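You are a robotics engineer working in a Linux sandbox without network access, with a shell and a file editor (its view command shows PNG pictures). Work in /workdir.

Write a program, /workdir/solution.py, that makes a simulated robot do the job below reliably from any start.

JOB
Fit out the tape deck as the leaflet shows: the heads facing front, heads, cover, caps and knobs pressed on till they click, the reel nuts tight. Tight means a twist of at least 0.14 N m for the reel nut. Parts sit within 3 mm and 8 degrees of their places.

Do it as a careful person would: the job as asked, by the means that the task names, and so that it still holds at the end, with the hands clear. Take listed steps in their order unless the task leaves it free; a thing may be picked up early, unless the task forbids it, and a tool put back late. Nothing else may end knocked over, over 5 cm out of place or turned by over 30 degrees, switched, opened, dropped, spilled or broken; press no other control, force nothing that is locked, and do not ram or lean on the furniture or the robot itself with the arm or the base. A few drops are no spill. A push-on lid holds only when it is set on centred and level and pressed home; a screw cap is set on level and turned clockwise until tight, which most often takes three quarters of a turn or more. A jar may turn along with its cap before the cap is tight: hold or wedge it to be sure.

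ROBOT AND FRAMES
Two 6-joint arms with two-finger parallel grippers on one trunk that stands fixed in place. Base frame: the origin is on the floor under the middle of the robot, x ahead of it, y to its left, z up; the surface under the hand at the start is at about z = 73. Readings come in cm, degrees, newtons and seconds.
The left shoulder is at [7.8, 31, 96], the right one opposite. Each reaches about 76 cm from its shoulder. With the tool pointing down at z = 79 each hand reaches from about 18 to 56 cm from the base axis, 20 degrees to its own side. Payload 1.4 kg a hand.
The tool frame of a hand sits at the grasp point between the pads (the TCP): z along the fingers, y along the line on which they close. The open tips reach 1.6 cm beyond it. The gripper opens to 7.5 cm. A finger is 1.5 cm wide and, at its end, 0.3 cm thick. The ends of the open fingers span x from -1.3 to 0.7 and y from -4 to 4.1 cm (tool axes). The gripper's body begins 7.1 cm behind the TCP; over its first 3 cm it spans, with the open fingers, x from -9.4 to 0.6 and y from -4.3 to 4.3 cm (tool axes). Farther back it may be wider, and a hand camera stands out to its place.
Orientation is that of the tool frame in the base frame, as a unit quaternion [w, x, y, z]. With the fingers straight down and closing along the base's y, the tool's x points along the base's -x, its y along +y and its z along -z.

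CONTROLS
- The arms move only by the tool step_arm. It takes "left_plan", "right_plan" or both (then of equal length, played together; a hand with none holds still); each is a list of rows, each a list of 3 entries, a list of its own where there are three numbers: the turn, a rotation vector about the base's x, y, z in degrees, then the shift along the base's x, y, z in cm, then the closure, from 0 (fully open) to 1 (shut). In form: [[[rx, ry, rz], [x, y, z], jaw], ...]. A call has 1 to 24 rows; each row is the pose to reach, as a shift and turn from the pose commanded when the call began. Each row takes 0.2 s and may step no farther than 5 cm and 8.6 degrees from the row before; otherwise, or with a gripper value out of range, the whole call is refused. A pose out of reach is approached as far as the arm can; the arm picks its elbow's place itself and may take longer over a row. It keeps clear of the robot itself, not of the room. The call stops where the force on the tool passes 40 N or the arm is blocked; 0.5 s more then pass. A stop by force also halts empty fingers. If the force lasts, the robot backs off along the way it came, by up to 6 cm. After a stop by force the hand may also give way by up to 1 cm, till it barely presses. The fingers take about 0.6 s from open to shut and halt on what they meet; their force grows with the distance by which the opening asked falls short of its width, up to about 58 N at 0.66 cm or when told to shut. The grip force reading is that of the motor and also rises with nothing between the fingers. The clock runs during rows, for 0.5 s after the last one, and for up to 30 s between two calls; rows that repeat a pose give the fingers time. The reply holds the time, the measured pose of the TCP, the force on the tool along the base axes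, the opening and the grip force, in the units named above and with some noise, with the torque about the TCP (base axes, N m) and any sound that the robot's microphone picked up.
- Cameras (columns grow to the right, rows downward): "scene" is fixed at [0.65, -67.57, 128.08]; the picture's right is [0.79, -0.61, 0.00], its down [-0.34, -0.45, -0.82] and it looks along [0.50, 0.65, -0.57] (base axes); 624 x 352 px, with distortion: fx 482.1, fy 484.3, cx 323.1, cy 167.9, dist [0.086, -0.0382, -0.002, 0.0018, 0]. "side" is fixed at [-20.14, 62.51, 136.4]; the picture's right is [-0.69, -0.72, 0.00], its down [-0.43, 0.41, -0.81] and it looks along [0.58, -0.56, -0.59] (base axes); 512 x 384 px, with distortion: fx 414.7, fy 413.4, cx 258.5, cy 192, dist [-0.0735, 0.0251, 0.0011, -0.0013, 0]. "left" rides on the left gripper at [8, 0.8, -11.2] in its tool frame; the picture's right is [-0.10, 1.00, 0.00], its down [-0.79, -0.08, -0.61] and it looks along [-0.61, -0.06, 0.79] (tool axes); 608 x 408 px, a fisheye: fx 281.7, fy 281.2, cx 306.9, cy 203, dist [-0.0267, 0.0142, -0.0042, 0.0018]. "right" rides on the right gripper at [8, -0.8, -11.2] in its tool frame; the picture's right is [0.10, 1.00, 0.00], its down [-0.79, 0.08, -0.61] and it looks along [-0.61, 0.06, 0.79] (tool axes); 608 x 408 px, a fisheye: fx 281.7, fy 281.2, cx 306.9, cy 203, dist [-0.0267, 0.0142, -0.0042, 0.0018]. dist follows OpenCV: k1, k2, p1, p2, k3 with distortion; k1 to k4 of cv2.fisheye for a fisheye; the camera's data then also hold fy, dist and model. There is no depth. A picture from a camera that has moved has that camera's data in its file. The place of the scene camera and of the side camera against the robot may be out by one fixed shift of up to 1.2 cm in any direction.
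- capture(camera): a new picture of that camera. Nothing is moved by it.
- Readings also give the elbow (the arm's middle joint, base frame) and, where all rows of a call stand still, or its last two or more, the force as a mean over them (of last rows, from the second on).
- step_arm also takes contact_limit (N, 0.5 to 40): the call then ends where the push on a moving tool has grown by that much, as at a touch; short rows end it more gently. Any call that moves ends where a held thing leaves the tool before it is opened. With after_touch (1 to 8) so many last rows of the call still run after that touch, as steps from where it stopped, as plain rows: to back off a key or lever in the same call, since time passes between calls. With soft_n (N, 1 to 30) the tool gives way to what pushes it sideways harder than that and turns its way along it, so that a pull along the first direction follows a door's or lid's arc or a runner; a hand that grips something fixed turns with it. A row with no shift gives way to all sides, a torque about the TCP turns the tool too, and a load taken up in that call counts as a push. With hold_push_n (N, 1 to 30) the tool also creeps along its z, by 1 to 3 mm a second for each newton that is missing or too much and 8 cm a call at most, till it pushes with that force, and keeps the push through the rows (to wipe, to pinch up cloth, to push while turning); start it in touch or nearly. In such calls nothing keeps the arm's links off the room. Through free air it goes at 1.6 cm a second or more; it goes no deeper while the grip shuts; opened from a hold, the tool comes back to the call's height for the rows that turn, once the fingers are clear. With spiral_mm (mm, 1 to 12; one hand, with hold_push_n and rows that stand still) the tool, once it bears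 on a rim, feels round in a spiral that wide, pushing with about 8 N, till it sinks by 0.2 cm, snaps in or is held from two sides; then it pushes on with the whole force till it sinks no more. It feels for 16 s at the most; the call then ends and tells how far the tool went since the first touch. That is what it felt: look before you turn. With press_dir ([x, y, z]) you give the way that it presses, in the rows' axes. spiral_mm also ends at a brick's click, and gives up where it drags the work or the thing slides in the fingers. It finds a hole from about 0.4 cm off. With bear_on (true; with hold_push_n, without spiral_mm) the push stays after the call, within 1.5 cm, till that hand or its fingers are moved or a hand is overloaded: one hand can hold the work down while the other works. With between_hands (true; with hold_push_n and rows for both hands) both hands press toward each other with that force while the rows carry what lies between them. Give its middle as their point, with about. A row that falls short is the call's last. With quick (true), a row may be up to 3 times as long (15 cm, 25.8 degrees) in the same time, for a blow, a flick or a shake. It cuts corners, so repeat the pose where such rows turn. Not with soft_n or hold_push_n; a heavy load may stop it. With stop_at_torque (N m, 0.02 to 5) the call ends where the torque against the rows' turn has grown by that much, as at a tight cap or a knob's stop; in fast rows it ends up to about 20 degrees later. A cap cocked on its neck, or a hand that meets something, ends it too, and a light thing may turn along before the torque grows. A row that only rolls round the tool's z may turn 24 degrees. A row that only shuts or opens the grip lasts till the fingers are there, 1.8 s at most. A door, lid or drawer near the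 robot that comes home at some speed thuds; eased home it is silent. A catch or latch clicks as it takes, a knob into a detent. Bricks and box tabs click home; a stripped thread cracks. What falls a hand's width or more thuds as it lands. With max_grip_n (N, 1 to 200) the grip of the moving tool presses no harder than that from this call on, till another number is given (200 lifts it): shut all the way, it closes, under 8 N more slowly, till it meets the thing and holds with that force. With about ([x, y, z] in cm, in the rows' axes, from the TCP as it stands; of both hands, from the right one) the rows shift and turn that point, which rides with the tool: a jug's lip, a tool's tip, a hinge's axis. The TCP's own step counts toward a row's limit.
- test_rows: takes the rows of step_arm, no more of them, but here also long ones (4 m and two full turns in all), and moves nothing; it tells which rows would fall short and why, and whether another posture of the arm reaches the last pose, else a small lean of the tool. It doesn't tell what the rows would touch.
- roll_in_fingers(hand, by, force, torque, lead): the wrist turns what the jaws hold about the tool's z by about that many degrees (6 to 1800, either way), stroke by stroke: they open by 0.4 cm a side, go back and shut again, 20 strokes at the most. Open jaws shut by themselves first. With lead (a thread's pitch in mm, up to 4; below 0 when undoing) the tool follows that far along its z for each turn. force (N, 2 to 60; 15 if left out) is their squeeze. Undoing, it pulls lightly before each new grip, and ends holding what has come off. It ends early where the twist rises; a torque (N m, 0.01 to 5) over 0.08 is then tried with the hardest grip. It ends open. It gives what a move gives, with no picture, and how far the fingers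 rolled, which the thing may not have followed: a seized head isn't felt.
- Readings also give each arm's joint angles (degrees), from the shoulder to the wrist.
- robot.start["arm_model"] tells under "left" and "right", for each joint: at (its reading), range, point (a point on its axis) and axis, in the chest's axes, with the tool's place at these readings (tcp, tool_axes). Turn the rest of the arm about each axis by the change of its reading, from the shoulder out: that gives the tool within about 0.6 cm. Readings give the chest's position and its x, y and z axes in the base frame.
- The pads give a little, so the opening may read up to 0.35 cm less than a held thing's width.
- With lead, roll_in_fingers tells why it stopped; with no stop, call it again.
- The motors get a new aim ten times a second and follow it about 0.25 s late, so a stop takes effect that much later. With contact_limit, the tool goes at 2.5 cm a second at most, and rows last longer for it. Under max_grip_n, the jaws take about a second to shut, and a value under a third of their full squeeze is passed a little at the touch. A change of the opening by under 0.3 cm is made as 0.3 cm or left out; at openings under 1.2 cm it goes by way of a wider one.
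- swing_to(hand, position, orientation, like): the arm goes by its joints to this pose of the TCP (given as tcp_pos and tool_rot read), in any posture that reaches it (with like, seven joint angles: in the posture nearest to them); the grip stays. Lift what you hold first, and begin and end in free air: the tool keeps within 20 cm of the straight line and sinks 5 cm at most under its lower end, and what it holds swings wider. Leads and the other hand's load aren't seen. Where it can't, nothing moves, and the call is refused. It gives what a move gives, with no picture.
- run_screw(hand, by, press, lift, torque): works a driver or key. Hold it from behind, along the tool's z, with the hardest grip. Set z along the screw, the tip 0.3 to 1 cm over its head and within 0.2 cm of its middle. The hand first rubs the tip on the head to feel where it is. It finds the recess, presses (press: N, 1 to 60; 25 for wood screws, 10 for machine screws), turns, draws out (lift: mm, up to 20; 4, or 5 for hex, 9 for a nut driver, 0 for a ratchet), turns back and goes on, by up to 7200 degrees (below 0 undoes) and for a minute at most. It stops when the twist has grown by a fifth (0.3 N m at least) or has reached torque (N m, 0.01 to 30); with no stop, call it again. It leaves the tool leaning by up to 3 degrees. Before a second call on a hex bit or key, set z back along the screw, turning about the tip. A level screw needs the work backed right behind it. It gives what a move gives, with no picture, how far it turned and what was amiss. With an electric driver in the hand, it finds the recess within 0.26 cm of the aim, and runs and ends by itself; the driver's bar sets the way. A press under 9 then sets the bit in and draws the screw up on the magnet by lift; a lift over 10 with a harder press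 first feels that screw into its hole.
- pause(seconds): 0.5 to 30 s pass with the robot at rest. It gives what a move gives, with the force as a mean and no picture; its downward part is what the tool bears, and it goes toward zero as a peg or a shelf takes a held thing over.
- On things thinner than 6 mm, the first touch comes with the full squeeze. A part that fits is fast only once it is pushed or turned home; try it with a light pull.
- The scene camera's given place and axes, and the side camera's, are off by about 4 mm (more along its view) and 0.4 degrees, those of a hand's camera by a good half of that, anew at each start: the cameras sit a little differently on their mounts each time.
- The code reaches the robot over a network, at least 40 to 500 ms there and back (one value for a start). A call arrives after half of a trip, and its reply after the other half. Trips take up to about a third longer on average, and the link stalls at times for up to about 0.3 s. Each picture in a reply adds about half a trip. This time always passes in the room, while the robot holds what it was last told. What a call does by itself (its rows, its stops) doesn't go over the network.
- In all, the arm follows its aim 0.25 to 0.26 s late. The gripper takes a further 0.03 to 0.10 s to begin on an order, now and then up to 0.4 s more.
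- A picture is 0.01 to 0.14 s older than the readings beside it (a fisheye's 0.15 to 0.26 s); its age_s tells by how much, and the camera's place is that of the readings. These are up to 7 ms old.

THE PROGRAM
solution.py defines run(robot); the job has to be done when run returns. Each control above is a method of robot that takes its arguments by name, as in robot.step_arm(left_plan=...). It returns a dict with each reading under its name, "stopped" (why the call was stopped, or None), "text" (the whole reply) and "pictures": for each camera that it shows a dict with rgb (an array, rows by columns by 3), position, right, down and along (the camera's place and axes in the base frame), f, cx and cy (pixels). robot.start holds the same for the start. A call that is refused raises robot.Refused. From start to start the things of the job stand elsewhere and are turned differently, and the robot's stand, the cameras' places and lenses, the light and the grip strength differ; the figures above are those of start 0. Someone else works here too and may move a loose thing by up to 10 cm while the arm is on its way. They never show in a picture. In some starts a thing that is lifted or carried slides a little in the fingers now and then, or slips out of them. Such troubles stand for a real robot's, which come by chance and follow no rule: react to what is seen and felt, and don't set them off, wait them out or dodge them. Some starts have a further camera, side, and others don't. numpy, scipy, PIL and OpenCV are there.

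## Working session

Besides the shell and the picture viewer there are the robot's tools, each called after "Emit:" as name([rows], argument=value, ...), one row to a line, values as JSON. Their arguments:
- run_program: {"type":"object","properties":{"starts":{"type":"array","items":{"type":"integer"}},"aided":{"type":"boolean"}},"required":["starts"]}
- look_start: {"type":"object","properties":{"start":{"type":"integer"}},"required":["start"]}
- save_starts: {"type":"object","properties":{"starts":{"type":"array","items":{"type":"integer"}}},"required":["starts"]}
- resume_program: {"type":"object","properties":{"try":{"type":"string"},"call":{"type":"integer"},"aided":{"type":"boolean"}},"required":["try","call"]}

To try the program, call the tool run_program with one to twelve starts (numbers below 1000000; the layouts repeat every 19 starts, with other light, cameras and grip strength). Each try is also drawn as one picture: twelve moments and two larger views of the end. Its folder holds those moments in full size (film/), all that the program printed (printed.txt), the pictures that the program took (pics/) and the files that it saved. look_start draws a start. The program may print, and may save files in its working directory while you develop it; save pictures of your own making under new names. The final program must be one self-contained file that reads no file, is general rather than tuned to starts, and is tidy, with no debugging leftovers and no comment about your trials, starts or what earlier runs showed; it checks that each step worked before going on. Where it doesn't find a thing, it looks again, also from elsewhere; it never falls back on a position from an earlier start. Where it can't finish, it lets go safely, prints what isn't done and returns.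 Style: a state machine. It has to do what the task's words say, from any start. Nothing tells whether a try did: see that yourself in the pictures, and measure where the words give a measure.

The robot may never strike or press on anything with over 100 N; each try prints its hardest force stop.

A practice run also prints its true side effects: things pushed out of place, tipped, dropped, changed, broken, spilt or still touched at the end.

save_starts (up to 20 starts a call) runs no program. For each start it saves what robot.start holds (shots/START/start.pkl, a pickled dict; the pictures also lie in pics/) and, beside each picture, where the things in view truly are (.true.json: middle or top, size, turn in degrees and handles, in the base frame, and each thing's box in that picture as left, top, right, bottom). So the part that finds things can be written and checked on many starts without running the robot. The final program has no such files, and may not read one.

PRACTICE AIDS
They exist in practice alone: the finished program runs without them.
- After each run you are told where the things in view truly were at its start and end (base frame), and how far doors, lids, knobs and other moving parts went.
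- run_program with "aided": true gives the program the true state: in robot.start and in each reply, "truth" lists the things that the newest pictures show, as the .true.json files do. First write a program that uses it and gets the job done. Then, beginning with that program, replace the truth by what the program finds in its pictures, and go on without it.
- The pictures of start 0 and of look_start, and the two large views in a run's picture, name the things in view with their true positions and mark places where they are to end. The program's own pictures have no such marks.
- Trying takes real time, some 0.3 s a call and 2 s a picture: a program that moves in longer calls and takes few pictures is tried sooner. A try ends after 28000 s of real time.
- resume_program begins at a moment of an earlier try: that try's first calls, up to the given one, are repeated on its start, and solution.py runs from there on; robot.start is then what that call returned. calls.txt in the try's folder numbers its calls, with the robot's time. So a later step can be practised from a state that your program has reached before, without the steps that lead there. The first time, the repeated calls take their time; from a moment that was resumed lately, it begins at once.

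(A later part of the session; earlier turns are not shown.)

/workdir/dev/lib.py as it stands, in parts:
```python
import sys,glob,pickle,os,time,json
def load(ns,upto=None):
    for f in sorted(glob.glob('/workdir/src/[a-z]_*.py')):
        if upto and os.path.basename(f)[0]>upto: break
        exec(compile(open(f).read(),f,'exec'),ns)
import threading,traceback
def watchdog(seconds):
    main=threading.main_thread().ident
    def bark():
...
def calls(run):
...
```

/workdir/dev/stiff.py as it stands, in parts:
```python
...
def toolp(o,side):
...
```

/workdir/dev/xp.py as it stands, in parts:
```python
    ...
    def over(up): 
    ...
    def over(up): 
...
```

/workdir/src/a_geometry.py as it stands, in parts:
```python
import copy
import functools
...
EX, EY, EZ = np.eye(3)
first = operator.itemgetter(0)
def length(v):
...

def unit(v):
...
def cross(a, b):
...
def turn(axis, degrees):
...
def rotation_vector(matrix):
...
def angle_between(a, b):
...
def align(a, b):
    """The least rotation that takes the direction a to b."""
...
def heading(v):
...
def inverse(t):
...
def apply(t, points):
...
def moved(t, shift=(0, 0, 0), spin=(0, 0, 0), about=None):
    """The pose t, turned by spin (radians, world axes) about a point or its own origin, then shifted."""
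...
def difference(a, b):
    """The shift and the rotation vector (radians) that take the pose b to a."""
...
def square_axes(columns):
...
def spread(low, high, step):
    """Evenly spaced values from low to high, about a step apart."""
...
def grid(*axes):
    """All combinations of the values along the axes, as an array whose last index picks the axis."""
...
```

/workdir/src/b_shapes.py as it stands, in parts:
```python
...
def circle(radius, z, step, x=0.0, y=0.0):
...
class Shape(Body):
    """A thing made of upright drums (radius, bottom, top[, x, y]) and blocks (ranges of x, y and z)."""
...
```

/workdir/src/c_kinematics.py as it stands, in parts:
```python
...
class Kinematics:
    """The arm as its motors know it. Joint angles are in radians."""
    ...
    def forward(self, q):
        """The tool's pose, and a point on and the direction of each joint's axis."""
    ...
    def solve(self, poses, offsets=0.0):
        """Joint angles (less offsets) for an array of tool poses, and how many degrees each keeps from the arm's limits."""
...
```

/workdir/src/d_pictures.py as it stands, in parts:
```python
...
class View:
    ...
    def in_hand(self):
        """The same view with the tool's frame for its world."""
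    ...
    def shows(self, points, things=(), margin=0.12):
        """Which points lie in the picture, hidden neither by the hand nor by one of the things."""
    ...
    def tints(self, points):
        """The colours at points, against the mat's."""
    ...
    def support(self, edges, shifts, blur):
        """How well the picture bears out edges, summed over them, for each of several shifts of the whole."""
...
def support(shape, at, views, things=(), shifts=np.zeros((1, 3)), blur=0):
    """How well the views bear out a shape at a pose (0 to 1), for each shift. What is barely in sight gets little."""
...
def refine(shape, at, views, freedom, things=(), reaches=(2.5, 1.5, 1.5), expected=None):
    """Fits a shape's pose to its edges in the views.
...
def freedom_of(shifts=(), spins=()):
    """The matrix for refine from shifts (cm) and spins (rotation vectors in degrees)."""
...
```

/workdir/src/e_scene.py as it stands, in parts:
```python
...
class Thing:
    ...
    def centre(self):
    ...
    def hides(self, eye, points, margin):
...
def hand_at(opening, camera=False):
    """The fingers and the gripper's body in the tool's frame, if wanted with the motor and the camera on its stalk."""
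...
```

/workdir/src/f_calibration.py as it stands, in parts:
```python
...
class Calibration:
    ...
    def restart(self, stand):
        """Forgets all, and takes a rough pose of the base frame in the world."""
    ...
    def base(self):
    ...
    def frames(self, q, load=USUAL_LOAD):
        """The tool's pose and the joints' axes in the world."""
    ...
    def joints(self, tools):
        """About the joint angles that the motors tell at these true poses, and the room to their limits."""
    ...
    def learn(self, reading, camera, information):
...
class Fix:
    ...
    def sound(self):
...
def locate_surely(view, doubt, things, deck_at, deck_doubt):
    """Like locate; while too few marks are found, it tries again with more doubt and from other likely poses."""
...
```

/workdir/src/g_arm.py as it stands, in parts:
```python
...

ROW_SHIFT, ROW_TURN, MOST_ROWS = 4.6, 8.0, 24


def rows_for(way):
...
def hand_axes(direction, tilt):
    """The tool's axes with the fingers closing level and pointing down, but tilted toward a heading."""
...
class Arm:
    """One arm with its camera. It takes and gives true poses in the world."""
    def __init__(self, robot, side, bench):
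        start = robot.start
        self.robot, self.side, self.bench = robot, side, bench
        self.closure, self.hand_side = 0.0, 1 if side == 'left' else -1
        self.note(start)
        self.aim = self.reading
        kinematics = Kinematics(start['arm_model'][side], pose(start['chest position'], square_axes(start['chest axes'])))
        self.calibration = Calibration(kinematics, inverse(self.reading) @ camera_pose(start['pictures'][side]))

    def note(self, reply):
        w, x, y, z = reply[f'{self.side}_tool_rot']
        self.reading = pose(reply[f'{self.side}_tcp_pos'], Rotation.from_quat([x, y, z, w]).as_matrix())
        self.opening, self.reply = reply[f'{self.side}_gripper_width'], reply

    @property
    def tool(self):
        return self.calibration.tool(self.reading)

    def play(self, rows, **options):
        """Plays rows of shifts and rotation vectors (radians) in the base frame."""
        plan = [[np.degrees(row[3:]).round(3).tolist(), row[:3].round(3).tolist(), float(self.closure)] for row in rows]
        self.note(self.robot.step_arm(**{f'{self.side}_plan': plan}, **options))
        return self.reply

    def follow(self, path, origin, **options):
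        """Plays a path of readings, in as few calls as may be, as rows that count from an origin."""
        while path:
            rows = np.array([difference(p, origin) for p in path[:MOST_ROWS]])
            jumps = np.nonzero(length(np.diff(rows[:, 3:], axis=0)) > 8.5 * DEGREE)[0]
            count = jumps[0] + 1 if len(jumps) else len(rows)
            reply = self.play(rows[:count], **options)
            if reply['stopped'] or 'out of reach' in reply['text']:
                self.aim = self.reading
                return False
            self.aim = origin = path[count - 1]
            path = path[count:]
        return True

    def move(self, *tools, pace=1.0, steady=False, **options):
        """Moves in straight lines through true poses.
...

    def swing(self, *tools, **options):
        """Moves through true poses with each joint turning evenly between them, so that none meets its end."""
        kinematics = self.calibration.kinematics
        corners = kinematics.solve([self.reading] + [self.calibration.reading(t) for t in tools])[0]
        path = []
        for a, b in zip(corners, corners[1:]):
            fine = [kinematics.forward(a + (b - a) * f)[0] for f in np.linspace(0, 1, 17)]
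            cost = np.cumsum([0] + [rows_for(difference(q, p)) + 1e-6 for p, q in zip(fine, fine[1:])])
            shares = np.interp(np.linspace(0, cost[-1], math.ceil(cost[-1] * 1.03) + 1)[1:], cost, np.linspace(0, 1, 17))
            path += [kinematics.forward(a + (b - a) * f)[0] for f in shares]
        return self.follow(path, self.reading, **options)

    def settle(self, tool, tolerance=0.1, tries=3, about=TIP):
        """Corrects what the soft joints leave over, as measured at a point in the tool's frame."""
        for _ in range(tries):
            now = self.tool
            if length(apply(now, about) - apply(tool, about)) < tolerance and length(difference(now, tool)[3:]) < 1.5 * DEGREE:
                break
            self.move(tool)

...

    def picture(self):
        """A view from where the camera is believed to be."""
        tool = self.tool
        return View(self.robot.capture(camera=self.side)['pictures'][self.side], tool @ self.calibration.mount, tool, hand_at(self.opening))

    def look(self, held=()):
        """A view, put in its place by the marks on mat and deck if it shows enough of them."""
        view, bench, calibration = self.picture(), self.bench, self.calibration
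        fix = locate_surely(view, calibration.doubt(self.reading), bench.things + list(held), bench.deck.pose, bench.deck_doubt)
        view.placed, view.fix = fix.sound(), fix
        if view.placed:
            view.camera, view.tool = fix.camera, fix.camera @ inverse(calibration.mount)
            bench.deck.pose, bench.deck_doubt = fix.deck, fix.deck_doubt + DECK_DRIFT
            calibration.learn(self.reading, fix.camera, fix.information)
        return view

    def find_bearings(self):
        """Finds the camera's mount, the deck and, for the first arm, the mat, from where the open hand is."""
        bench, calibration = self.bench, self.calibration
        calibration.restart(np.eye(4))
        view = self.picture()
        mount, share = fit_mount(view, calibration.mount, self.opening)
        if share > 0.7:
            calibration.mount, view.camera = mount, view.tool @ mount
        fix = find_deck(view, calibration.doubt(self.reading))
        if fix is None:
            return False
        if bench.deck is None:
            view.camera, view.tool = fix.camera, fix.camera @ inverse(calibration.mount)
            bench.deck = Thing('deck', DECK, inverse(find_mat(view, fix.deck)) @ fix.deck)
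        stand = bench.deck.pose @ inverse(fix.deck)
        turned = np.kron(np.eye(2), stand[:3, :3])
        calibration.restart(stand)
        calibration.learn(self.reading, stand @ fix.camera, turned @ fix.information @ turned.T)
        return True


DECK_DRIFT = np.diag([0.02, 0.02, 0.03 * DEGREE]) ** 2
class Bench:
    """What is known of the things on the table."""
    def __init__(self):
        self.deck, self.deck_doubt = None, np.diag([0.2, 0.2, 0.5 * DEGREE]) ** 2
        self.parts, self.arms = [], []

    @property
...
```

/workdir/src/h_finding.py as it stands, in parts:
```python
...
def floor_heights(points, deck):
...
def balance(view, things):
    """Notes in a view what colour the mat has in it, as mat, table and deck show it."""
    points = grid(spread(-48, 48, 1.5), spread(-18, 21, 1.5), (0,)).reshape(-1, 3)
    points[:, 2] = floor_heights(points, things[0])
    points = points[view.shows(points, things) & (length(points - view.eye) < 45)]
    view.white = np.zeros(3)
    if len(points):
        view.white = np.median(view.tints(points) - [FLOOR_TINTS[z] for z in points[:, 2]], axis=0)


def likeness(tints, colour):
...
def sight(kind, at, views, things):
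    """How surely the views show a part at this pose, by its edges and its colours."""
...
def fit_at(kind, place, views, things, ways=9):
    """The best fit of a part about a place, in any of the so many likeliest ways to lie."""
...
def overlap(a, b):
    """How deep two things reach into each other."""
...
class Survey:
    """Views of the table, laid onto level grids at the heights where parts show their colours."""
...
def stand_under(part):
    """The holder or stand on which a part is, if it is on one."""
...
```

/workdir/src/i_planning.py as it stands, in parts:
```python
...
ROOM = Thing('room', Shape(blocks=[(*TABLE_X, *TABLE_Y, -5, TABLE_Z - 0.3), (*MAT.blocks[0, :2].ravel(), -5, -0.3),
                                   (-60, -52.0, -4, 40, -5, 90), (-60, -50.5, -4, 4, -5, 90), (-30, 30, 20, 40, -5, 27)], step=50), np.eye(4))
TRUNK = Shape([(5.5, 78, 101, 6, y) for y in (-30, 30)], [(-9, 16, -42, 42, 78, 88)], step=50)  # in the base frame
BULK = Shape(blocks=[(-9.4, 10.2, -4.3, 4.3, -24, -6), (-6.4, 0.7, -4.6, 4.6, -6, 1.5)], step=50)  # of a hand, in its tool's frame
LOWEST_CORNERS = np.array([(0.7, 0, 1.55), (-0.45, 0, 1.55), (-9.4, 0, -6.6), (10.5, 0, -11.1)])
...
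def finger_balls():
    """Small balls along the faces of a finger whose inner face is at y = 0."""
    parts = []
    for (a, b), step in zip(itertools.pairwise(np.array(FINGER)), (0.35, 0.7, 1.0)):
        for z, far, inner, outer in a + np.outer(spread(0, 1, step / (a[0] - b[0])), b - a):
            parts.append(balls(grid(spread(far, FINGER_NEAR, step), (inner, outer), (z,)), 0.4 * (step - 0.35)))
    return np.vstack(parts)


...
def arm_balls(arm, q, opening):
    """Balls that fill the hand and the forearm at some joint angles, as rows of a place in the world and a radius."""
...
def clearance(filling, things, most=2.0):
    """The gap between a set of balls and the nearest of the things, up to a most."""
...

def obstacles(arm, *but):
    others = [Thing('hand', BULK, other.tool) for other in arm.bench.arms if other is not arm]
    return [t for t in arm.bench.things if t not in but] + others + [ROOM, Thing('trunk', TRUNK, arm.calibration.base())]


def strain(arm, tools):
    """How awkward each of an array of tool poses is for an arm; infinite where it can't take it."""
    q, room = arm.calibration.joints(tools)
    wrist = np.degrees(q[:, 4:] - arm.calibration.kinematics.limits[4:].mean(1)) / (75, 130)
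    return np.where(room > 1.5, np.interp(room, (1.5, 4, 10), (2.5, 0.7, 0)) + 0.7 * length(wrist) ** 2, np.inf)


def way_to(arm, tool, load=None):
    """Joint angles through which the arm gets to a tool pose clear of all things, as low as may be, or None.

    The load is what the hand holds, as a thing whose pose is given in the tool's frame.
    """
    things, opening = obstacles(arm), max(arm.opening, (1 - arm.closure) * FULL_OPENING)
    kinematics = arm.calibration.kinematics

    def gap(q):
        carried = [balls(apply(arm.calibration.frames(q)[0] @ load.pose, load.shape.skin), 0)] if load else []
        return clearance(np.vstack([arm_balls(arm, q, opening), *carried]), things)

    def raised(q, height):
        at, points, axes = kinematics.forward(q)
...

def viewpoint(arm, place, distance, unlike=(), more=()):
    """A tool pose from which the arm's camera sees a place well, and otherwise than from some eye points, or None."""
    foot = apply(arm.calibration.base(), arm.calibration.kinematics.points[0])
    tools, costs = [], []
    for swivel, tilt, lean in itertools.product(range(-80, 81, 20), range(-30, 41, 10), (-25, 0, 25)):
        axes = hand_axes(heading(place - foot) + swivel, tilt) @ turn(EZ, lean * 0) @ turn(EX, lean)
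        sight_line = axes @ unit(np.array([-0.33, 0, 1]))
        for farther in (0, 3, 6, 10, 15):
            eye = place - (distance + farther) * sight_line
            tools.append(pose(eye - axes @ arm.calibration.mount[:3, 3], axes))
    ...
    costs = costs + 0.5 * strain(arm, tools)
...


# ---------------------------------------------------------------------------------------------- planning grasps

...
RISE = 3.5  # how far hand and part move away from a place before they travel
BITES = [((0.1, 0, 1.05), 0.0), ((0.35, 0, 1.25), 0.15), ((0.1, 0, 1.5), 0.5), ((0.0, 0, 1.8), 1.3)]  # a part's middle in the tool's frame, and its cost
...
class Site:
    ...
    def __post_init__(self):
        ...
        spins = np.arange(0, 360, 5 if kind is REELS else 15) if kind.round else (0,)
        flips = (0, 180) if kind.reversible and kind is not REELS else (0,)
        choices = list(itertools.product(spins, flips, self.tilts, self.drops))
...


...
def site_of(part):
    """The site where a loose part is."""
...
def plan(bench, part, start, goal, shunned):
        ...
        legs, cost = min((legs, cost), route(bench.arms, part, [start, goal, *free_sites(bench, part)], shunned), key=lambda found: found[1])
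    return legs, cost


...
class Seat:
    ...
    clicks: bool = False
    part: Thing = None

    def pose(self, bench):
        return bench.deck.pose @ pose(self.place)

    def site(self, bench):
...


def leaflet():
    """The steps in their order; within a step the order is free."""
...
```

```bash
cd /workdir; cat > dev/stiff2.py <<'E'
from stiff import *
def series2(run,side):
    c=calls(run); st=c[0][2]; K=Kinematics(st['arm_model'][side],pose(st['chest position'],square_axes(st['chest axes'])))
    cmd=toolp(st,side); out=[]; seg=0
    for name,kw,o in c[1:]:
        if name=='capture' or (name=='step_arm' and side+'_plan' not in kw): continue
        if name!='step_arm' or o['stopped'] or 'hold_push_n' in kw or 'reach' in o['text']: cmd=toolp(o,side); seg+=1; continue
        r=kw[side+'_plan'][-1]; cmd=moved(cmd,r[1],np.radians(r[0]))
        q=K.solve(toolp(o,side))[0][0]; t,p,a=K.forward(q)
        J=np.vstack([np.cross(a,t[:3,3]-p).T/100,a.T])
        out.append((K.solve(cmd)[0][0]-q,J.T@np.r_[o[side+'_ft_force'],o[side+'_wrist_torque']],J,seg,q,np.array(o[side+'_ft_force'])))
    return out
for run,side in (('012_start76','left'),('012_start57','left'),('012_start57','right'),('012_start0','right'),('012_start19','left'),('011_start38','left'),('011_start0','right')):
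    s=series2(run,side)
    pr=[(a,b) for a,b in zip(s,s[1:]) if a[3]==b[3] and abs(a[4]-b[4]).max()<.1]
    if len(pr)<5: continue
    L=np.array([b[0]-a[0] for a,b in pr]); T=np.array([b[1]-a[1] for a,b in pr])
    k=-(L*T).sum(0)/(L*L).sum(0); print(run,side,len(pr),'k',k,'corr',np.array([np.corrcoef(L[:,j],T[:,j])[0,1] for j in range(6)]),'lag sd',np.degrees(L.std(0)),'T sd',T.std(0))
E
python dev/stiff2.py; grep -A3 -E "PECK|start|slid|straight|press" runs/012_start76/log.txt | tail -45 | cut -c1-170
```

```text
012_start76 left 100 k [-12.64 279.02 137.91  20.68  -6.33  11.56] corr [ 0.07 -0.85 -0.44 -0.23  0.13 -0.24] lag sd [0.11 0.42 0.36 0.66 0.14 0.15] T sd [0.34 2.47 1.96 1.   0.13 0.13]
012_start57 left 6 k [ 97.07 121.3   71.91  -6.54 -20.18   4.07] corr [-0.78 -0.53 -0.38  0.15  0.52 -0.31] lag sd [0.09 0.12 0.2  0.28 0.23 0.29] T sd [0.27 0.51 0.77 0.36 0.15 0.06]
012_start57 right 8 k [-65.52 177.09  48.21  54.2   24.91  17.56] corr [ 0.3  -0.84 -0.44 -0.65 -0.81 -0.85] lag sd [0.09 0.42 0.32 0.49 0.39 0.18] T sd [0.48 1.52 0.67 0.71 0.23 0.06]
012_start0 right 46 k [-166.16  280.78  -72.79   38.52   32.81    6.95] corr [ 0.46 -0.69  0.27 -0.2  -0.41 -0.13] lag sd [0.09 0.24 0.29 0.34 0.21 0.22] T sd [0.59 1.75 1.8  1.16 0.28 0.19]
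012_start19 left 22 k [-12.03  53.47  78.73  -1.27 -18.24  -1.81] corr [ 0.03 -0.14 -0.43  0.06  0.42  0.11] lag sd [0.08 0.3  0.65 0.99 0.22 0.19] T sd [0.5  2.15 2.09 1.21 0.17 0.06]
011_start38 left 12 k [-244.54  -18.16   72.48  -44.23   20.24    2.89] corr [ 0.54  0.18 -0.38  0.4  -0.26 -0.07] lag sd [0.06 0.25 0.38 0.35 0.18 0.14] T sd [0.46 0.58 1.3  0.81 0.27 0.13]
011_start0 right 37 k [-144.24    9.61   17.18    9.93   12.01    8.34] corr [ 0.51  0.   -0.05 -0.15 -0.19 -0.2 ] lag sd [0.09 0.19 0.36 0.46 0.19 0.26] T sd [0.47 1.03 1.5  1.07 0.2  0.16]
 start 94 t 106.9 at [0.19 0.05 0.55] rot [ 9.87 -5.24 -0.05] F [0.3  1.   0.21] None 
 slid 95 t 109.2 at [-0.01  0.21 -0.03] rot [11.25 -6.27  0.12] F [4.01 1.35 1.92] None 
 straight 96 t 111.8 at [ 0.01  0.19 -0.19] rot [ 0.67  0.   -0.3 ] F [-2.62 -5.43  9.22] None 
CORNER False
look 98 True [ 83 121] [284 296]
in hand [0.02 0.   0.01] [0.05 0.23 0.  ] [0.36]
 start 100 t 115.3 at [0.02 0.1  0.49] rot [ 9.97 -4.91 -0.06] F [-0.6  -0.48 -0.91] None 
 slid 101 t 117.7 at [ 0.07  0.11 -0.02] rot [10.84 -5.82  0.02] F [2.31 3.05 2.95] None 
 straight 102 t 120.2 at [ 0.02  0.13 -0.09] rot [0.3  0.18 0.48] F [-3.93 -5.73  3.42] None 
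CORNER False
look 104 True [ 93 119] [286 298]
in hand [ 0.03 -0.    0.02] [-0.09 -0.14  0.  ] [0.36]
 start 106 t 123.8 at [0.12 0.02 0.48] rot [ 9.77 -5.02  0.01] F [1.31 2.29 0.23] None 
 slid 107 t 126.2 at [ 0.19  0.01 -0.03] rot [11.49 -6.22 -0.08] F [2.02 4.07 1.26] None 
 straight 108 t 128.9 at [ 0.07  0.11 -0.2 ] rot [1.03 0.07 0.08] F [-4.43 -5.91  8.91] None 
CORNER False
look 110 True [ 86 120] [283 297]
in hand [-0.04 -0.   -0.02] [ 0.04 -0.13 -0.  ] [0.36]
 start 112 t 132.4 at [ 0.21 -0.01  0.59] rot [ 9.78 -5.02 -0.22] F [1.6  0.99 0.11] None 
 slid 113 t 134.7 at [ 0.09  0.14 -0.04] rot [11.37 -5.95  0.1 ] F [2.41 1.23 3.82] None 
 straight 114 t 137.3 at [ 0.04  0.12 -0.16] rot [ 0.94 -0.49  0.44] F [-3.63 -6.38  6.51] None 
CORNER False
look 116 True [ 84 121] [286 296]
in hand [ 0.03 -0.   -0.09] [ 0.1  -0.92 -0.  ] [0.36]
 start 118 t 140.9 at [ 0.09 -0.04  0.48] rot [ 9.76 -5.11 -0.09] F [-1.81 -1.28 -0.72] None 
 slid 119 t 143.3 at [ 0.12 -0.03  0.01] rot [11.35 -5.98 -0.11] F [1.82 3.22 4.55] None 
 straight 120 t 145.8 at [ 0.05  0.07 -0.13] rot [ 0.46 -0.03 -0.08] F [-2.43 -4.9   7.53] None 
CORNER False
look 122 True [ 87 119] [283 296]
in hand [-0.02 -0.    0.07] [-0.08 -0.15 -0.  ] [0.35]
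 start 124 t 149.4 at [0.21 0.19 0.57] rot [ 9.99 -5.01 -0.01] F [-3.01 -2.29  0.36] None 
 slid 125 t 151.8 at [0.09 0.28 0.1 ] rot [11.36 -6.04  0.17] F [1.71 1.91 5.63] None 
 straight 126 t 154.2 at [ 0.09  0.31 -0.08] rot [ 0.8  -0.18  0.18] F [-2.93 -4.32  8.94] None 
CORNER False
look 128 True [ 88 117] [284 295]
in hand [-0.  0.  0.] [-0.05 -0.11 -0.  ] [0.35]
 start 130 t 157.7 at [ 0.05 -0.05  0.47] rot [ 9.71 -5.05 -0.15] F [-1.71 -2.4   0.46] None 
 slid 131 t 160.1 at [ 0.07  0.09 -0.05] rot [11.18 -5.98  0.18] F [1.81 2.53 4.14] None 
 straight 132 t 162.5 at [ 0.02  0.14 -0.13] rot [ 0.86 -0.05  0.54] F [-2.93 -4.28  6.54] None 
CORNER False
press 0.3 133 t 163.4 at [ 0.07  0.14 -0.34] rot [ 0.64 -0.04  0.43] F [-2.63 -4.71  8.43] None 
press 0.6 134 t 164.3 at [ 0.07  0.1  -0.68] rot [0.64 0.07 0.45] F [-0.51 -1.43  9.18] snap 
relaxed 135 t 165.3 at [ 0.05  0.16 -0.55] rot [ 0.75 -0.04  0.43] F [-2.42 -3.97 -1.26] None 
open 136 t 166.7 tip [ 3.41 -4.95  6.32] F [-0.6, 0.2, 0.0] w 2.71 0.0 None
look 138 True [103 128] [293 313]
```

```bash
cd /workdir; cat >> dev/stiff2.py <<'E'
print()
for run,side in (('012_start76','left'),('012_start57','left'),('012_start57','right'),('012_start0','right'),('012_start19','left')):
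    s=series2(run,side)
    pr=[(a,b) for a,b in zip(s,s[1:]) if a[3]==b[3] and abs(a[4]-b[4]).max()<.05 and b[5][2]-a[5][2]>4]
    if not pr: continue
    L=np.array([b[0]-a[0] for a,b in pr]); T=np.array([b[1]-a[1] for a,b in pr])
    print(run,side,len(pr),'dlag',np.degrees(L.mean(0)),'dT',T.mean(0),'k',-T.mean(0)/L.mean(0),'dF',np.mean([b[5]-a[5] for a,b in pr],0))
    for a,b in pr[:3]: print('     ',np.degrees(a[0]),a[1],np.degrees(b[0]),b[1])
E
python dev/stiff2.py | tail -n +9
```

```text
012_start76 left 20 dlag [ 0.01  0.45  0.21 -0.62 -0.01 -0.02] dT [ 0.08 -2.78 -1.48  0.07  0.01 -0.01] k [-374.26  352.87  411.69    6.07   34.41  -36.54] dF [-0.97  0.45  7.46]
      [ 0.08 -0.35  0.28  0.07 -0.03  0.25] [-0.15  0.08 -0.94 -0.87  0.02  0.09] [-0.06  0.15  0.32 -0.56 -0.14  0.22] [-0.05 -2.52 -1.4  -0.03  0.06 -0.04]
      [-0.06 -0.31  0.03  0.06 -0.16  0.09] [ 0.18 -0.04 -1.1  -0.94 -0.1   0.11] [-0.04 -0.    0.33 -0.15 -0.05  0.03] [ 0.28 -2.21 -1.35 -0.1  -0.09 -0.  ]
      [-0.05  0.03 -0.35  0.45 -0.14 -0.08] [ 0.22  0.6   0.57  0.2  -0.07  0.  ] [-0.05  0.33  0.04  0.01 -0.21 -0.17] [ 0.22 -1.41 -0.85 -0.01 -0.02 -0.  ]
012_start0 right 3 dlag [-0.1   0.44  0.05 -0.34 -0.08 -0.07] dT [ 0.32 -4.02 -1.62  0.1  -0.09  0.01] k [ 173.18  522.18 1850.29   17.13  -66.03    7.79] dF [-3.63 -1.03  9.7 ]
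      [ 0.25 -0.13  0.86 -0.84 -0.05  0.18] [ 0.11 -0.55 -0.17  0.07 -0.05  0.03] [ 0.2   0.09  0.66 -0.88 -0.13  0.2 ] [ 0.01 -2.03  0.43  0.88  0.15 -0.04]
      [-0.02 -0.33  0.34 -0.46  0.14  0.27] [-0.78  0.16 -1.19 -1.29  0.24 -0.13] [-0.14  0.36  0.33 -0.83 -0.01  0.18] [-0.   -4.9  -3.77 -1.3  -0.05 -0.03]
      [-0.16  0.49 -1.01 -5.39  0.45  0.05] [-0.01 -0.65 -0.33 -0.02  0.04 -0.02] [-0.29  0.9  -0.66 -6.01  0.44 -0.09] [ 0.26 -6.16 -3.22 -0.52 -0.14 -0.01]
012_start19 left 2 dlag [ 0.03  0.18  0.51 -0.63 -0.    0.03] dT [ 0.43 -3.87 -3.   -0.8  -0.12  0.01] k [ -932.73  1247.     337.66   -73.   -5578.67   -12.71] dF [ 3.65 -2.05  7.95]
      [ 0.01  0.23 -0.1   0.06  0.05  0.07] [ 0.11  1.31  2.51  1.76 -0.05  0.01] [ 0.08  0.31  0.   -0.11  0.07  0.14] [ 1.   -1.14 -0.82 -0.14 -0.36  0.09]
      [ 0.07  0.88 -1.53  0.84  0.06 -0.05] [ 0.36 -0.72 -1.   -0.75 -0.2   0.09] [ 0.05  1.16 -0.61 -0.25  0.04 -0.07] [ 0.34 -6.02 -3.68 -0.44 -0.13  0.02]
```

```bash
cd /workdir; python - <<'E'
s=open('/workdir/src/i_planning.py').read()
s=s.replace("0.4 * (step - 0.35)","0.25 * (step - 0.35)")
a=s.index("def obstacles"); b=s.index("def strain")
s=s[:a]+'''def obstacles(arm, *but):
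    return [t for t in arm.bench.things + arm.bench.unseen if t not in but] + [ROOM, Thing('trunk', TRUNK, arm.calibration.base())]


def other_hand(arm, lift=0.0):
    return [Thing('hand', BULK, pose(lift * EZ) @ other.tool) for other in arm.bench.arms if other is not arm]


'''+s[b:]
s=s.replace("things, opening = obstacles(arm), max(","things, opening = obstacles(arm) + other_hand(arm), max(")
a=s.index("def viewpoint"); b=s.index("# ---------------------------------------------------------------------------------------------- planning grasps")
s=s[:a]+'''def easiest(arm, tools, costs, opening, gap, things):
    """Those of an array of tool poses that an arm can take with a gap to the things, the cheapest first."""
    costs = costs + strain(arm, tools)
    for k in np.argsort(costs)[:200]:
        if np.isfinite(costs[k]) and clearance(arm_balls(arm, arm.calibration.joints(tools[k])[0][0], opening), things) > gap:
            yield tools[k]


def viewpoint(arm, place, distance, unlike=(), screens=()):
    """A tool pose from which the arm's camera sees a place past some screens, and otherwise than from some eye points, or None."""
    tools, costs, eye = [], [], arm.calibration.mount[:3, 3]
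    for swivel, tilt, lean in itertools.product(range(-80, 81, 20), range(-30, 41, 10), (-25, 0, 25)):
        axes = hand_axes(heading(place - arm.foot) + swivel, tilt) @ turn(EX, lean)
        back = axes @ unit(np.array([0.33, 0, -1]))
        cost = ((angle_between(back, EZ) - 20) / 18) ** 2 + abs(lean) / 50
        cost += sum(4 * math.exp(-(angle_between(back, other - place) / 22) ** 2) for other in unlike)
        for farther in (0, 3, 6, 10, 15):
            tools.append(pose(place + (distance + farther) * back - axes @ eye, axes))
            costs.append(cost + 0.22 * farther)
    around = place + circle(0.9, 0, 1)[::3, :3]
    clear = easiest(arm, np.array(tools), costs, FULL_OPENING, 1.6, obstacles(arm) + list(screens) + other_hand(arm, 4.0) * bool(screens))
    return next((tool for tool in clear if not any(t.hides(apply(tool, eye), around, 0.1).any() for t in screens)), None)


'''+s[b:]
s=s.replace("flips = (0, 180) if kind.reversible and kind is not REELS else (0,)","flips = (0, 180) if kind.reversible and not self.seat and kind is not REELS else (0,)")
s=s.replace("    return legs, cost\n","    note('plan', part.name, round(cost, 1), [(l.arm.side, l.grasp.width, describe(l.start), describe(l.end)) for l in legs or []])  # dev\n    return legs\n")
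s=s.replace("    part: Thing = None\n\n    def pose","    done: bool = False\n\n    def pose")
open('/workdir/src/i_planning.py','w').write(s)

s=open('/workdir/src/g_arm.py').read()
s=s.replace("self.parts, self.arms = [], []","self.parts, self.arms = [], []\n        self.unseen = []  # where there may be things that aren't known yet")
s=s.replace("        self.note(start)\n","        self.sounds, self.parked = '', False\n        self.note(start)\n")
s=s.replace("reply[f'{self.side}_gripper_width'], reply\n","reply[f'{self.side}_gripper_width'], reply\n        self.sounds += str(reply.get('heard') or '')\n")
s=s.replace('''    def play(self, rows''','''    @property
    def foot(self):
        return apply(self.calibration.base(), self.calibration.kinematics.points[0])

    def felt(self, name):
        """The force or the torque on the tool in the world's axes."""
        return self.calibration.base()[:3, :3] @ self.reply[f'{self.side}_{name}']

    def pressing(self, tool, point, force):
        """The pose to aim at so that the soft joints push with a force (N) at a point while the tool stays at a pose."""
        _, points, axes = self.calibration.frames(self.calibration.joints(tool)[0][0])
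        levers = cross(axes, point - points)
        give = levers @ force / 100 / JOINT_STIFFNESS
        return moved(tool, give @ levers, give @ axes, point)

    def play(self, rows''')
s=s.replace("ROW_SHIFT, ROW_TURN, MOST_ROWS = 4.6, 8.0, 24\n","ROW_SHIFT, ROW_TURN, MOST_ROWS = 4.6, 8.0, 24\nJOINT_STIFFNESS = np.array([300, 300, 300, 48, 48, 20])  # N m per radian\n")
a=s.index("    def swing("); b=s.index("        path = []\n        for a, b in zip(corners")
s=s[:a]+'''    def swing(self, way):
        """Moves through sets of joint angles with each joint turning evenly between them, so that none meets its end."""
        kinematics = self.calibration.kinematics
        corners = [kinematics.solve(self.reading)[0][0], *way]
'''+s[b:]
s=s.replace("        return self.follow(path, self.reading, **options)\n\n    def settle","        return self.follow(path, self.reading)\n\n    def settle")
a=s.index("    def settle("); b=s.index("    def picture(")
s=s[:a]+'''    def miss(self, tool, points):
        """How far the worst of some points in the tool's frame is from where a pose of the tool would have it."""
        return np.max(length(apply(self.tool, points) - apply(tool, points)))

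    def settle(self, tool, tolerance, tries, points=TIP):
        """Corrects what the soft joints leave over."""
        for _ in range(tries):
            if self.miss(tool, points) > tolerance:
                self.move(tool)

    def set_opening(self, opening):
        """Sets the opening that the fingers take with the next move."""
        self.closure = float(np.clip(1 - opening / FULL_OPENING, 0, 1))

    def open_to(self, opening, **options):
        self.set_opening(opening)
        self.play([np.zeros(6)], **options)

'''+s[b:]
a=s.index("    def look("); b=s.index("    def find_bearings")
s=s[:a]+'''    def look(self, more=(), loaded=False):
        """A view, put in its place by the marks on mat and deck if it shows enough of them past the things and some more.

        An arm that presses on something bends, so nothing is learnt about it then.
        """
        view, bench, calibration = self.picture(), self.bench, self.calibration
        doubt = calibration.doubt(self.reading) + loaded * 4 * calibration.SCATTER
        fix = locate_surely(view, doubt, bench.things + list(more), bench.deck.pose, bench.deck_doubt)
        view.placed = fix.sound()
        note('   look', self.side, view.placed, fix.on_mat, fix.on_deck, difference(fix.camera @ inverse(calibration.mount) @ pose(TIP), view.tool @ pose(TIP))[:3])  # dev
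        if view.placed:
            view.camera, view.tool = fix.camera, fix.camera @ inverse(calibration.mount)
            bench.deck.pose, bench.deck_doubt = fix.deck, fix.deck_doubt + DECK_DRIFT
            if not loaded:
                calibration.learn(self.reading, fix.camera, fix.information)
        balance(view, bench.things + list(more))
        return view

'''+s[b:]
open('/workdir/src/g_arm.py','w').write(s)

s=open('/workdir/src/h_finding.py').read()
s=s.replace("points = grid(spread(-48, 48, 1.5), spread(-18, 21, 1.5), (0,))","points = grid(spread(-48, 48, 2.5), spread(-18, 21, 2.5), (0,))")
s+='''

def track(part, views, things, reach=1.0):
    """The pose near a part's known one that the views show, and its sight."""
    shape, (*_, upright) = part.shape, abs(part.pose[2, :3])
    shifts = grid(*[spread(-reach, reach, 0.1)] * 2, (0,)).reshape(-1, 3)
    scores = support(shape, part.pose, views, things, shifts, 1.0) - 0.04 * length(shifts)
    spins = [4 * EZ] * int(upright < 0.99 or not part.kind.round) + [3 * EX, 3 * EY] * int(abs(part.pose[2, :3]).max() < 0.995)
    at = refine(shape, pose(shifts[np.argmax(scores)]) @ part.pose, views, freedom_of(np.diag([0.2, 0.2, 0.06]), spins), things)
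    return at, sight(part.kind, at, views, things)


def is_gone(part, view, things):
    """Whether a view shows a part's place well, but not the part."""
    others = [t for t in things if t is not part]
    if length(part.centre - view.eye) > 27 or view.shows(apply(part.pose, part.shape.skin[::3]), others, 0.4).mean() < 0.85:
        return False
    return sight(part.kind, part.pose, [view], others) < 0.3 and track(part, [view], others, 0.5)[1] < 0.42 * part.kind.plain


def tape_on(reel, views):
    """How much of the ring of windows in a reel's flange shows the colour of tape."""
    ring = apply(reel.pose, np.vstack([circle(radius, 1.2, 0.3)[:, :3] for radius in (3.8, 4.2, 4.6)]))
    return np.mean(np.concatenate([likeness(view.tints(ring[view.shows(ring)]), np.ravel(TAPE)) for view in views] + [[0]]))
'''
open('/workdir/src/h_finding.py','w').write(s)
E
cat > src/j_job.py <<'E'


# ---------------------------------------------------------------------------------------------- the job

CLUTTER = Thing('clutter', Shape(blocks=[(*TABLE_X, *TABLE_Y, 0, 4.5)], step=50), np.eye(4))
SURVEY_PLACES = [(8, -17), (26, -11), (42, -11), (41, 5), (25, 6)]  # for the right half of the table
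BEARING_POSES = [((34, 14, 103), -15, 5), ((38, 8, 104), -20, 5), ((31, 20, 100), -25, 5), ((42, 14, 102), -10, 0)]  # for the left arm
THREAD_START, PITCH = 0.78, 0.125  # of a reel nut, above its seat
TIGHTENING_TORQUE = 0.25  # N m
MOST_STATES, MOST_SETBACKS = 600, 9


class Trouble(Exception):
    """A step went wrong."""


class Slipped(Trouble):
    """The part has left the fingers."""


class State(enum.Enum):
    """Each state is a method of Job, which returns the next."""
    ORIENT = 'orient'
    FIND = 'find'
    CHOOSE = 'choose'
    PLAN = 'plan'
    PICK = 'pick'
    PUT_DOWN = 'put_down'
    ENTER = 'enter'
    PRESS = 'press'
    RELEASE = 'release'
    CHECK = 'check'
    PUSH_HOME = 'push_home'
    SPIN = 'spin'
    TIGHTEN = 'tighten'
    RECOVER = 'recover'
    FINISH = 'finish'
    DONE = 'done'


def is_low(arm, tool, place):
    """Whether the hand's own camera would see a place at too flat an angle to tell how far off it is."""
    return angle_between(apply(tool, arm.calibration.mount[:3, 3]) - place, EZ) > 69


class Job:
    def __init__(self, robot):
        self.robot, self.bench = robot, Bench()
        self.bench.arms = [Arm(robot, side, self.bench) for side in ('left', 'right')]
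        self.steps, self.seated = leaflet(), []
        self.hints, self.searches, self.full_reel = [], 0, None
        self.seat = self.part = self.leg = self.watcher = self.trouble = None
        self.grip = None  # the pose of the held part in the tool's frame
        self.shunned, self.setbacks, self.pushes = [], 0, 0

    def run(self):
        state = State.ORIENT
        for _ in range(MOST_STATES):
            note('==', state.name, self.seat and self.seat.name, 't', max(a.reply['time'] for a in self.bench.arms))  # dev
            if state is State.FINISH:
                break
            try:
                state = getattr(self, state.value)()
            except (Trouble, self.robot.Refused) as trouble:
                note('!! TROUBLE', repr(trouble))  # dev
                self.trouble, state = trouble, State.RECOVER
                self.setbacks += 1
                if self.setbacks > MOST_SETBACKS:
                    break
        self.finish()

    # ------------------------------------------------------------------------------------------ moving and looking

    @property
    def arm(self):
        return self.leg.arm

    def loose(self, kind):
        return [p for p in self.bench.parts if p.kind is kind and p not in self.seated]

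    def others(self):
        return [t for t in self.bench.things if t is not self.part]

    def held(self):
        return [] if self.grip is None else [Thing(self.part.name, self.part.shape, self.arm.tool @ self.grip)]

    def travel(self, arm, tool):
        """Takes an arm to a pose through free air, with the other one parked unless it holds the part."""
        for other in self.bench.arms:
            if other is not arm and not (self.grip is not None and other is self.arm):
                self.park(other)
        self.swing(arm, tool)

    def swing(self, arm, tool):
        loaded = self.grip is not None and arm is self.arm
        way = way_to(arm, tool, Thing('load', self.part.shape, self.grip) if loaded else None)
        if way is None:
            raise Trouble(f'the {arm.side} arm has no clear way')
        arm.parked = False
        arrived = arm.swing(way)
        note('   swing', arm.side, len(way), arrived, arm.reply['stopped'], apply(arm.tool, TIP) - apply(tool, TIP))  # dev
        if loaded:
            self.feel_grip()
        if not arrived and arm.miss(tool, TIP) > 1.5:
            raise Trouble(f'the {arm.side} arm was stopped on its way')

    def park(self, arm):
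        if not arm.parked:
            self.swing(arm, arm.calibration.base() @ pose((27, 38 * arm.hand_side, 97), hand_axes(0, 0)))
            arm.parked = True
        if arm is self.watcher:
            self.watcher = None

    def shift(self, arm, way, **options):
        tool = arm.tool
        return arm.move(*[pose(step) @ tool for step in way], **options)

    def view_of(self, place, distance, unlike=()):
        """A list with a view of a place by the nearer of the arms that can get one; empty if neither can."""
        for arm in sorted(self.bench.arms, key=lambda a: length(a.foot - place) + 8 * a.parked):
            tool = viewpoint(arm, place, distance, [view.eye for view in unlike])
            if tool is not None:
                arm.set_opening(FULL_OPENING)
                self.travel(arm, tool)
                return [arm.look()]
        return []

    def two_views(self, place, distance):
        views = self.view_of(place, distance)
        return views + self.view_of(place, distance, views)

    def feel_grip(self):
        if self.arm.opening < self.leg.grasp.width - 0.7:
            raise Slipped(f'the {self.part.name} slipped out of the fingers')

    def lose(self, part, place):
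        """Forgets where a part is, and notes where to look for it first."""
        stand = stand_under(part)
        self.bench.parts = [t for t in self.bench.parts if t is not part and not (stand and t.shape is stand.shape and overlap(t, stand) > 0.3)]
        self.hints.append(np.r_[np.clip(place[:2], (-44, -15), (44, 14)), floor_heights(place, self.bench.deck) + 1])

    # ------------------------------------------------------------------------------------------ finding

    def orient(self):
        """Each arm finds the deck, and so itself."""
        for arm in self.bench.arms:
            arm.calibration.restart(np.eye(4))
            arm.move(pose((27, 38 * arm.hand_side, 97), hand_axes(0, 0)))
            arm.parked = True
        for arm in self.bench.arms:
            for place, direction, tilt in BEARING_POSES:
                arm.calibration.restart(np.eye(4))
                arm.move(pose(np.multiply(place, (1, arm.hand_side, 1)), hand_axes(direction * arm.hand_side, tilt)))
                if arm.find_bearings():
                    break
            else:
                print('The tape deck was not found.')
                return State.FINISH
            arm.look()
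            if arm is self.bench.arms[0]:
                arm.move(arm.calibration.base() @ pose((27, 38 * arm.hand_side, 97), hand_axes(0, 0)))
            else:
                arm.parked = False
        return State.FIND

    def missing(self):
        return [kind for kind in KINDS if kind is not HOLDERS and sum(p.kind is kind for p in self.bench.parts) < kind.count]

    def find(self):
        """Looks for the parts that aren't known: where they were lost, then all over the table, then again from elsewhere."""
        self.bench.unseen, views, self.searches = [CLUTTER], [], self.searches + 1
        while self.hints:
            views += self.two_views(self.hints.pop(), 25)
        self.identify(views)
        for again in range(2):
            for side in (1, -1):
                if self.missing():
                    places = [np.array([side * x, y, 1.0]) for x, y in SURVEY_PLACES] + [np.array([side * 8, 0, 6.0])] * bool(self.leg)
                    views += [v for place in places for v in self.view_of(place, 24, views if again else ())]
                    self.identify(views if self.leg or side < 0 else [])
        return State.CHOOSE

    def identify(self, views):
        """Finds the missing parts in some views, with a closer look at those that don't show plainly."""
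        if not views:
            return
        survey = Survey(views, self.bench.things)
        found = [part for kind in self.missing() + [HOLDERS] for part in survey.find(kind, kind.count - sum(p.kind is kind for p in survey.things))]
        note('   found', [(p.name, p.centre.round(1).tolist(), round(p.sight, 2), round(angle_between(p.pose[:3, 2], EZ))) for p in found])  # dev
        self.bench.parts, self.bench.unseen = survey.things[1:], []
        for part in found:
            if part not in self.bench.parts:
                if part.kind is not HOLDERS:
                    close = self.two_views(part.centre, 17)
                    part.sight, part.pose = fit_at(part.kind, part.centre, close, self.bench.things)
                    views += close
                    note('   closer', part.name, part.sight, part.sight and (part.centre, angle_between(part.pose[:3, 2], EZ)))  # dev
                if part.sight > 0.75 * part.kind.plain and all(overlap(part, t) < 0.3 for t in self.bench.things):
                    self.bench.parts += filter(None, (part, stand_under(part)))
        if len(self.loose(REELS)) == 2 and self.full_reel not in self.bench.parts:
            note('   tape', [(r.centre, tape_on(r, views)) for r in self.loose(REELS)])  # dev
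            self.full_reel = max(self.loose(REELS), key=lambda reel: tape_on(reel, views))

    def choose(self):
        """Takes the next seat in the leaflet's order, and the part for it."""
        open_seats = next(filter(None, ([seat for seat in step if not seat.done] for step in self.steps)), None)
        if not open_seats:
            return State.FINISH
        # A head that has fallen over needs the hand to lie low beside its slot, so it goes in before its neighbours.
        seat = min(open_seats, key=lambda s: not (s.kind in HEADS and any(p.pose[2, 2] < 0.9 for p in self.loose(s.kind))))
        if seat is not self.seat:
            self.seat, self.shunned, self.setbacks, self.pushes = seat, [], 0, 0
        seats, parts = [s for s in open_seats if s.kind is seat.kind], self.loose(seat.kind)
        if len(parts) < len(seats):
            raise Trouble(f'the {seat.kind.name} was not found')
        order = min(itertools.permutations(parts), key=lambda o: sum(length(p.centre - s.pose(self.bench)[:3, 3]) ** 2 for p, s in zip(o, seats)))
        self.part = self.full_reel if len(seats) == 2 and self.full_reel in parts else order[seats.index(seat)]
        return State.PLAN

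    def plan(self):
        legs = plan(self.bench, self.part, site_of(self.part), self.seat.site(self.bench), self.shunned)
        if not legs:
            self.lose(self.part, self.part.centre)
            raise Trouble(f'no way was found to take the {self.part.name}')
        self.leg = legs[0]
        return State.PICK

    # ------------------------------------------------------------------------------------------ taking and putting down

    def confirm(self, views):
        """Updates the part's pose from views, and tells whether it and the parts around are still there."""
        at, seen = track(self.part, views, self.others())
        note('   track', at[:3, 3] - self.part.pose[:3, 3], np.degrees(difference(at, self.part.pose)[3:]), seen)  # dev
        gone = [p for p in self.bench.parts if p.kind not in (None, HOLDERS) and p not in self.seated and p is not self.part
                and self.searches < 8 and views and views[0].placed and is_gone(p, views[0], self.bench.things)]
        if seen < 0.5 * self.part.kind.plain:
            gone.append(self.part)
        else:
            self.part.pose = at
        for part in gone:
            note('   GONE', part.name, part.centre)  # dev
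            self.lose(part, part.centre)
        return not gone

    def pick(self):
        arm, part, stop, grasp = self.arm, self.part, self.leg.start, self.leg.grasp
        planned, above = part.pose, pose(stop.empty_way[-1]) @ stop.tool
        low = is_low(arm, above, part.centre) or part.kind is REELS
        if low and not self.confirm(self.view_of(part.centre, 20 + part.shape.radius)):
            return State.FIND
        arm.set_opening(stop.opening)
        self.travel(arm, part.pose @ inverse(planned) @ above)
        view = arm.look()
        if not low and not self.confirm([view]):
            return State.FIND
        motion = part.pose @ inverse(planned)
        if length(difference(part.pose, planned) * (1, 1, 1, 3, 3, 3)) > 0.5:
            return State.PLAN
        tool, at = motion @ stop.tool, motion @ stop.pose
        way = [pose(step) @ tool for step in [*stop.empty_way[-2::-1], 0.45 * stop.empty_way[0]]]
        arm.move(*way, pace=0.5)
        arm.settle(way[-1], 0.2, 1)
        arm.move(tool, pace=0.25)
        note('   down', apply(arm.tool, TIP) - apply(tool, TIP), arm.felt('ft_force'), arm.reply['stopped'])  # dev
        if arm.miss(tool, TIP) < 0.6:
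            arm.settle(tool, 0.15, 2)
        if arm.miss(tool, TIP) < 0.4:
            grip = inverse(arm.tool) @ at
            arm.open_to(0, max_grip_n=10 if part.kind is REELS else self.squeeze())
            note('   shut', arm.opening, grasp.width, apply(arm.tool, TIP) - apply(tool, TIP))  # dev
            if -0.45 < arm.opening - grasp.width < 0.2:
                return self.lift(grip)
        self.shunned.append(stop.tool)
        arm.open_to(stop.opening)
        self.shift(arm, stop.empty_way, pace=0.5)
        self.lose(part, part.centre)
        raise Trouble(f'the fingers did not get hold of the {part.name}')

    def squeeze(self):
        return 200 if self.part.shape in (HEAD, REEL) else 40 if self.seat.clicks else 25

    def lift(self, grip):
        """Takes the part up, with its pose in the fingers as they have centred and squared it."""
        arm, part, nominal = self.arm, self.part, inverse(self.leg.grasp.tool)
        grip = moved(grip, spin=rotation_vector(align(grip[:3, :3] @ self.leg.grasp.tool[:3, 1], EY)), about=apply(grip, part.shape.centre))
        self.grip = pose(EY * (apply(nominal, part.shape.centre) - apply(grip, part.shape.centre))) @ grip
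        self.bench.parts.remove(part)
        if part.kind is not REELS:
            self.fit_grip(arm.picture(), 0.15, 0.03)
        self.shift(arm, self.leg.start.loaded_way, pace=0.4, max_grip_n=self.squeeze())
        self.feel_grip()
        return State.ENTER if self.leg.end.site.seat else State.PUT_DOWN

    def fit_grip(self, view, level, upright, slide=0.0):
        """Fits the part's pose in the fingers to the hand's own view, given how far it may be off level, upright and sliding down."""
        shape, own, down = self.part.shape, view.in_hand(), unit(-view.tool[2, :3] * (1, 0, 1))
        ahead, things = cross(EY, down), [Thing(t.name, t.shape, inverse(view.tool) @ t.pose) for t in self.others()]
        shifts = grid(spread(-level, level, 0.05), spread(0, slide, 0.05)).reshape(-1, 2) @ (ahead, down)
        scores = support(shape, self.grip, [own], things, shifts, 0.7) - 0.05 * length(shifts)
        grip = pose(shifts[np.argmax(scores)] @ down * down) @ self.grip
        leaning = self.leg.start.pose[2, :3].max() < 0.995
        grip = refine(shape, pose(shifts[np.argmax(scores)]) @ self.grip, [own], freedom_of([level * ahead, upright * down, 0.02 * EY], [(3 if leaning else 1) * EY]),
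                      things, expected=grip)
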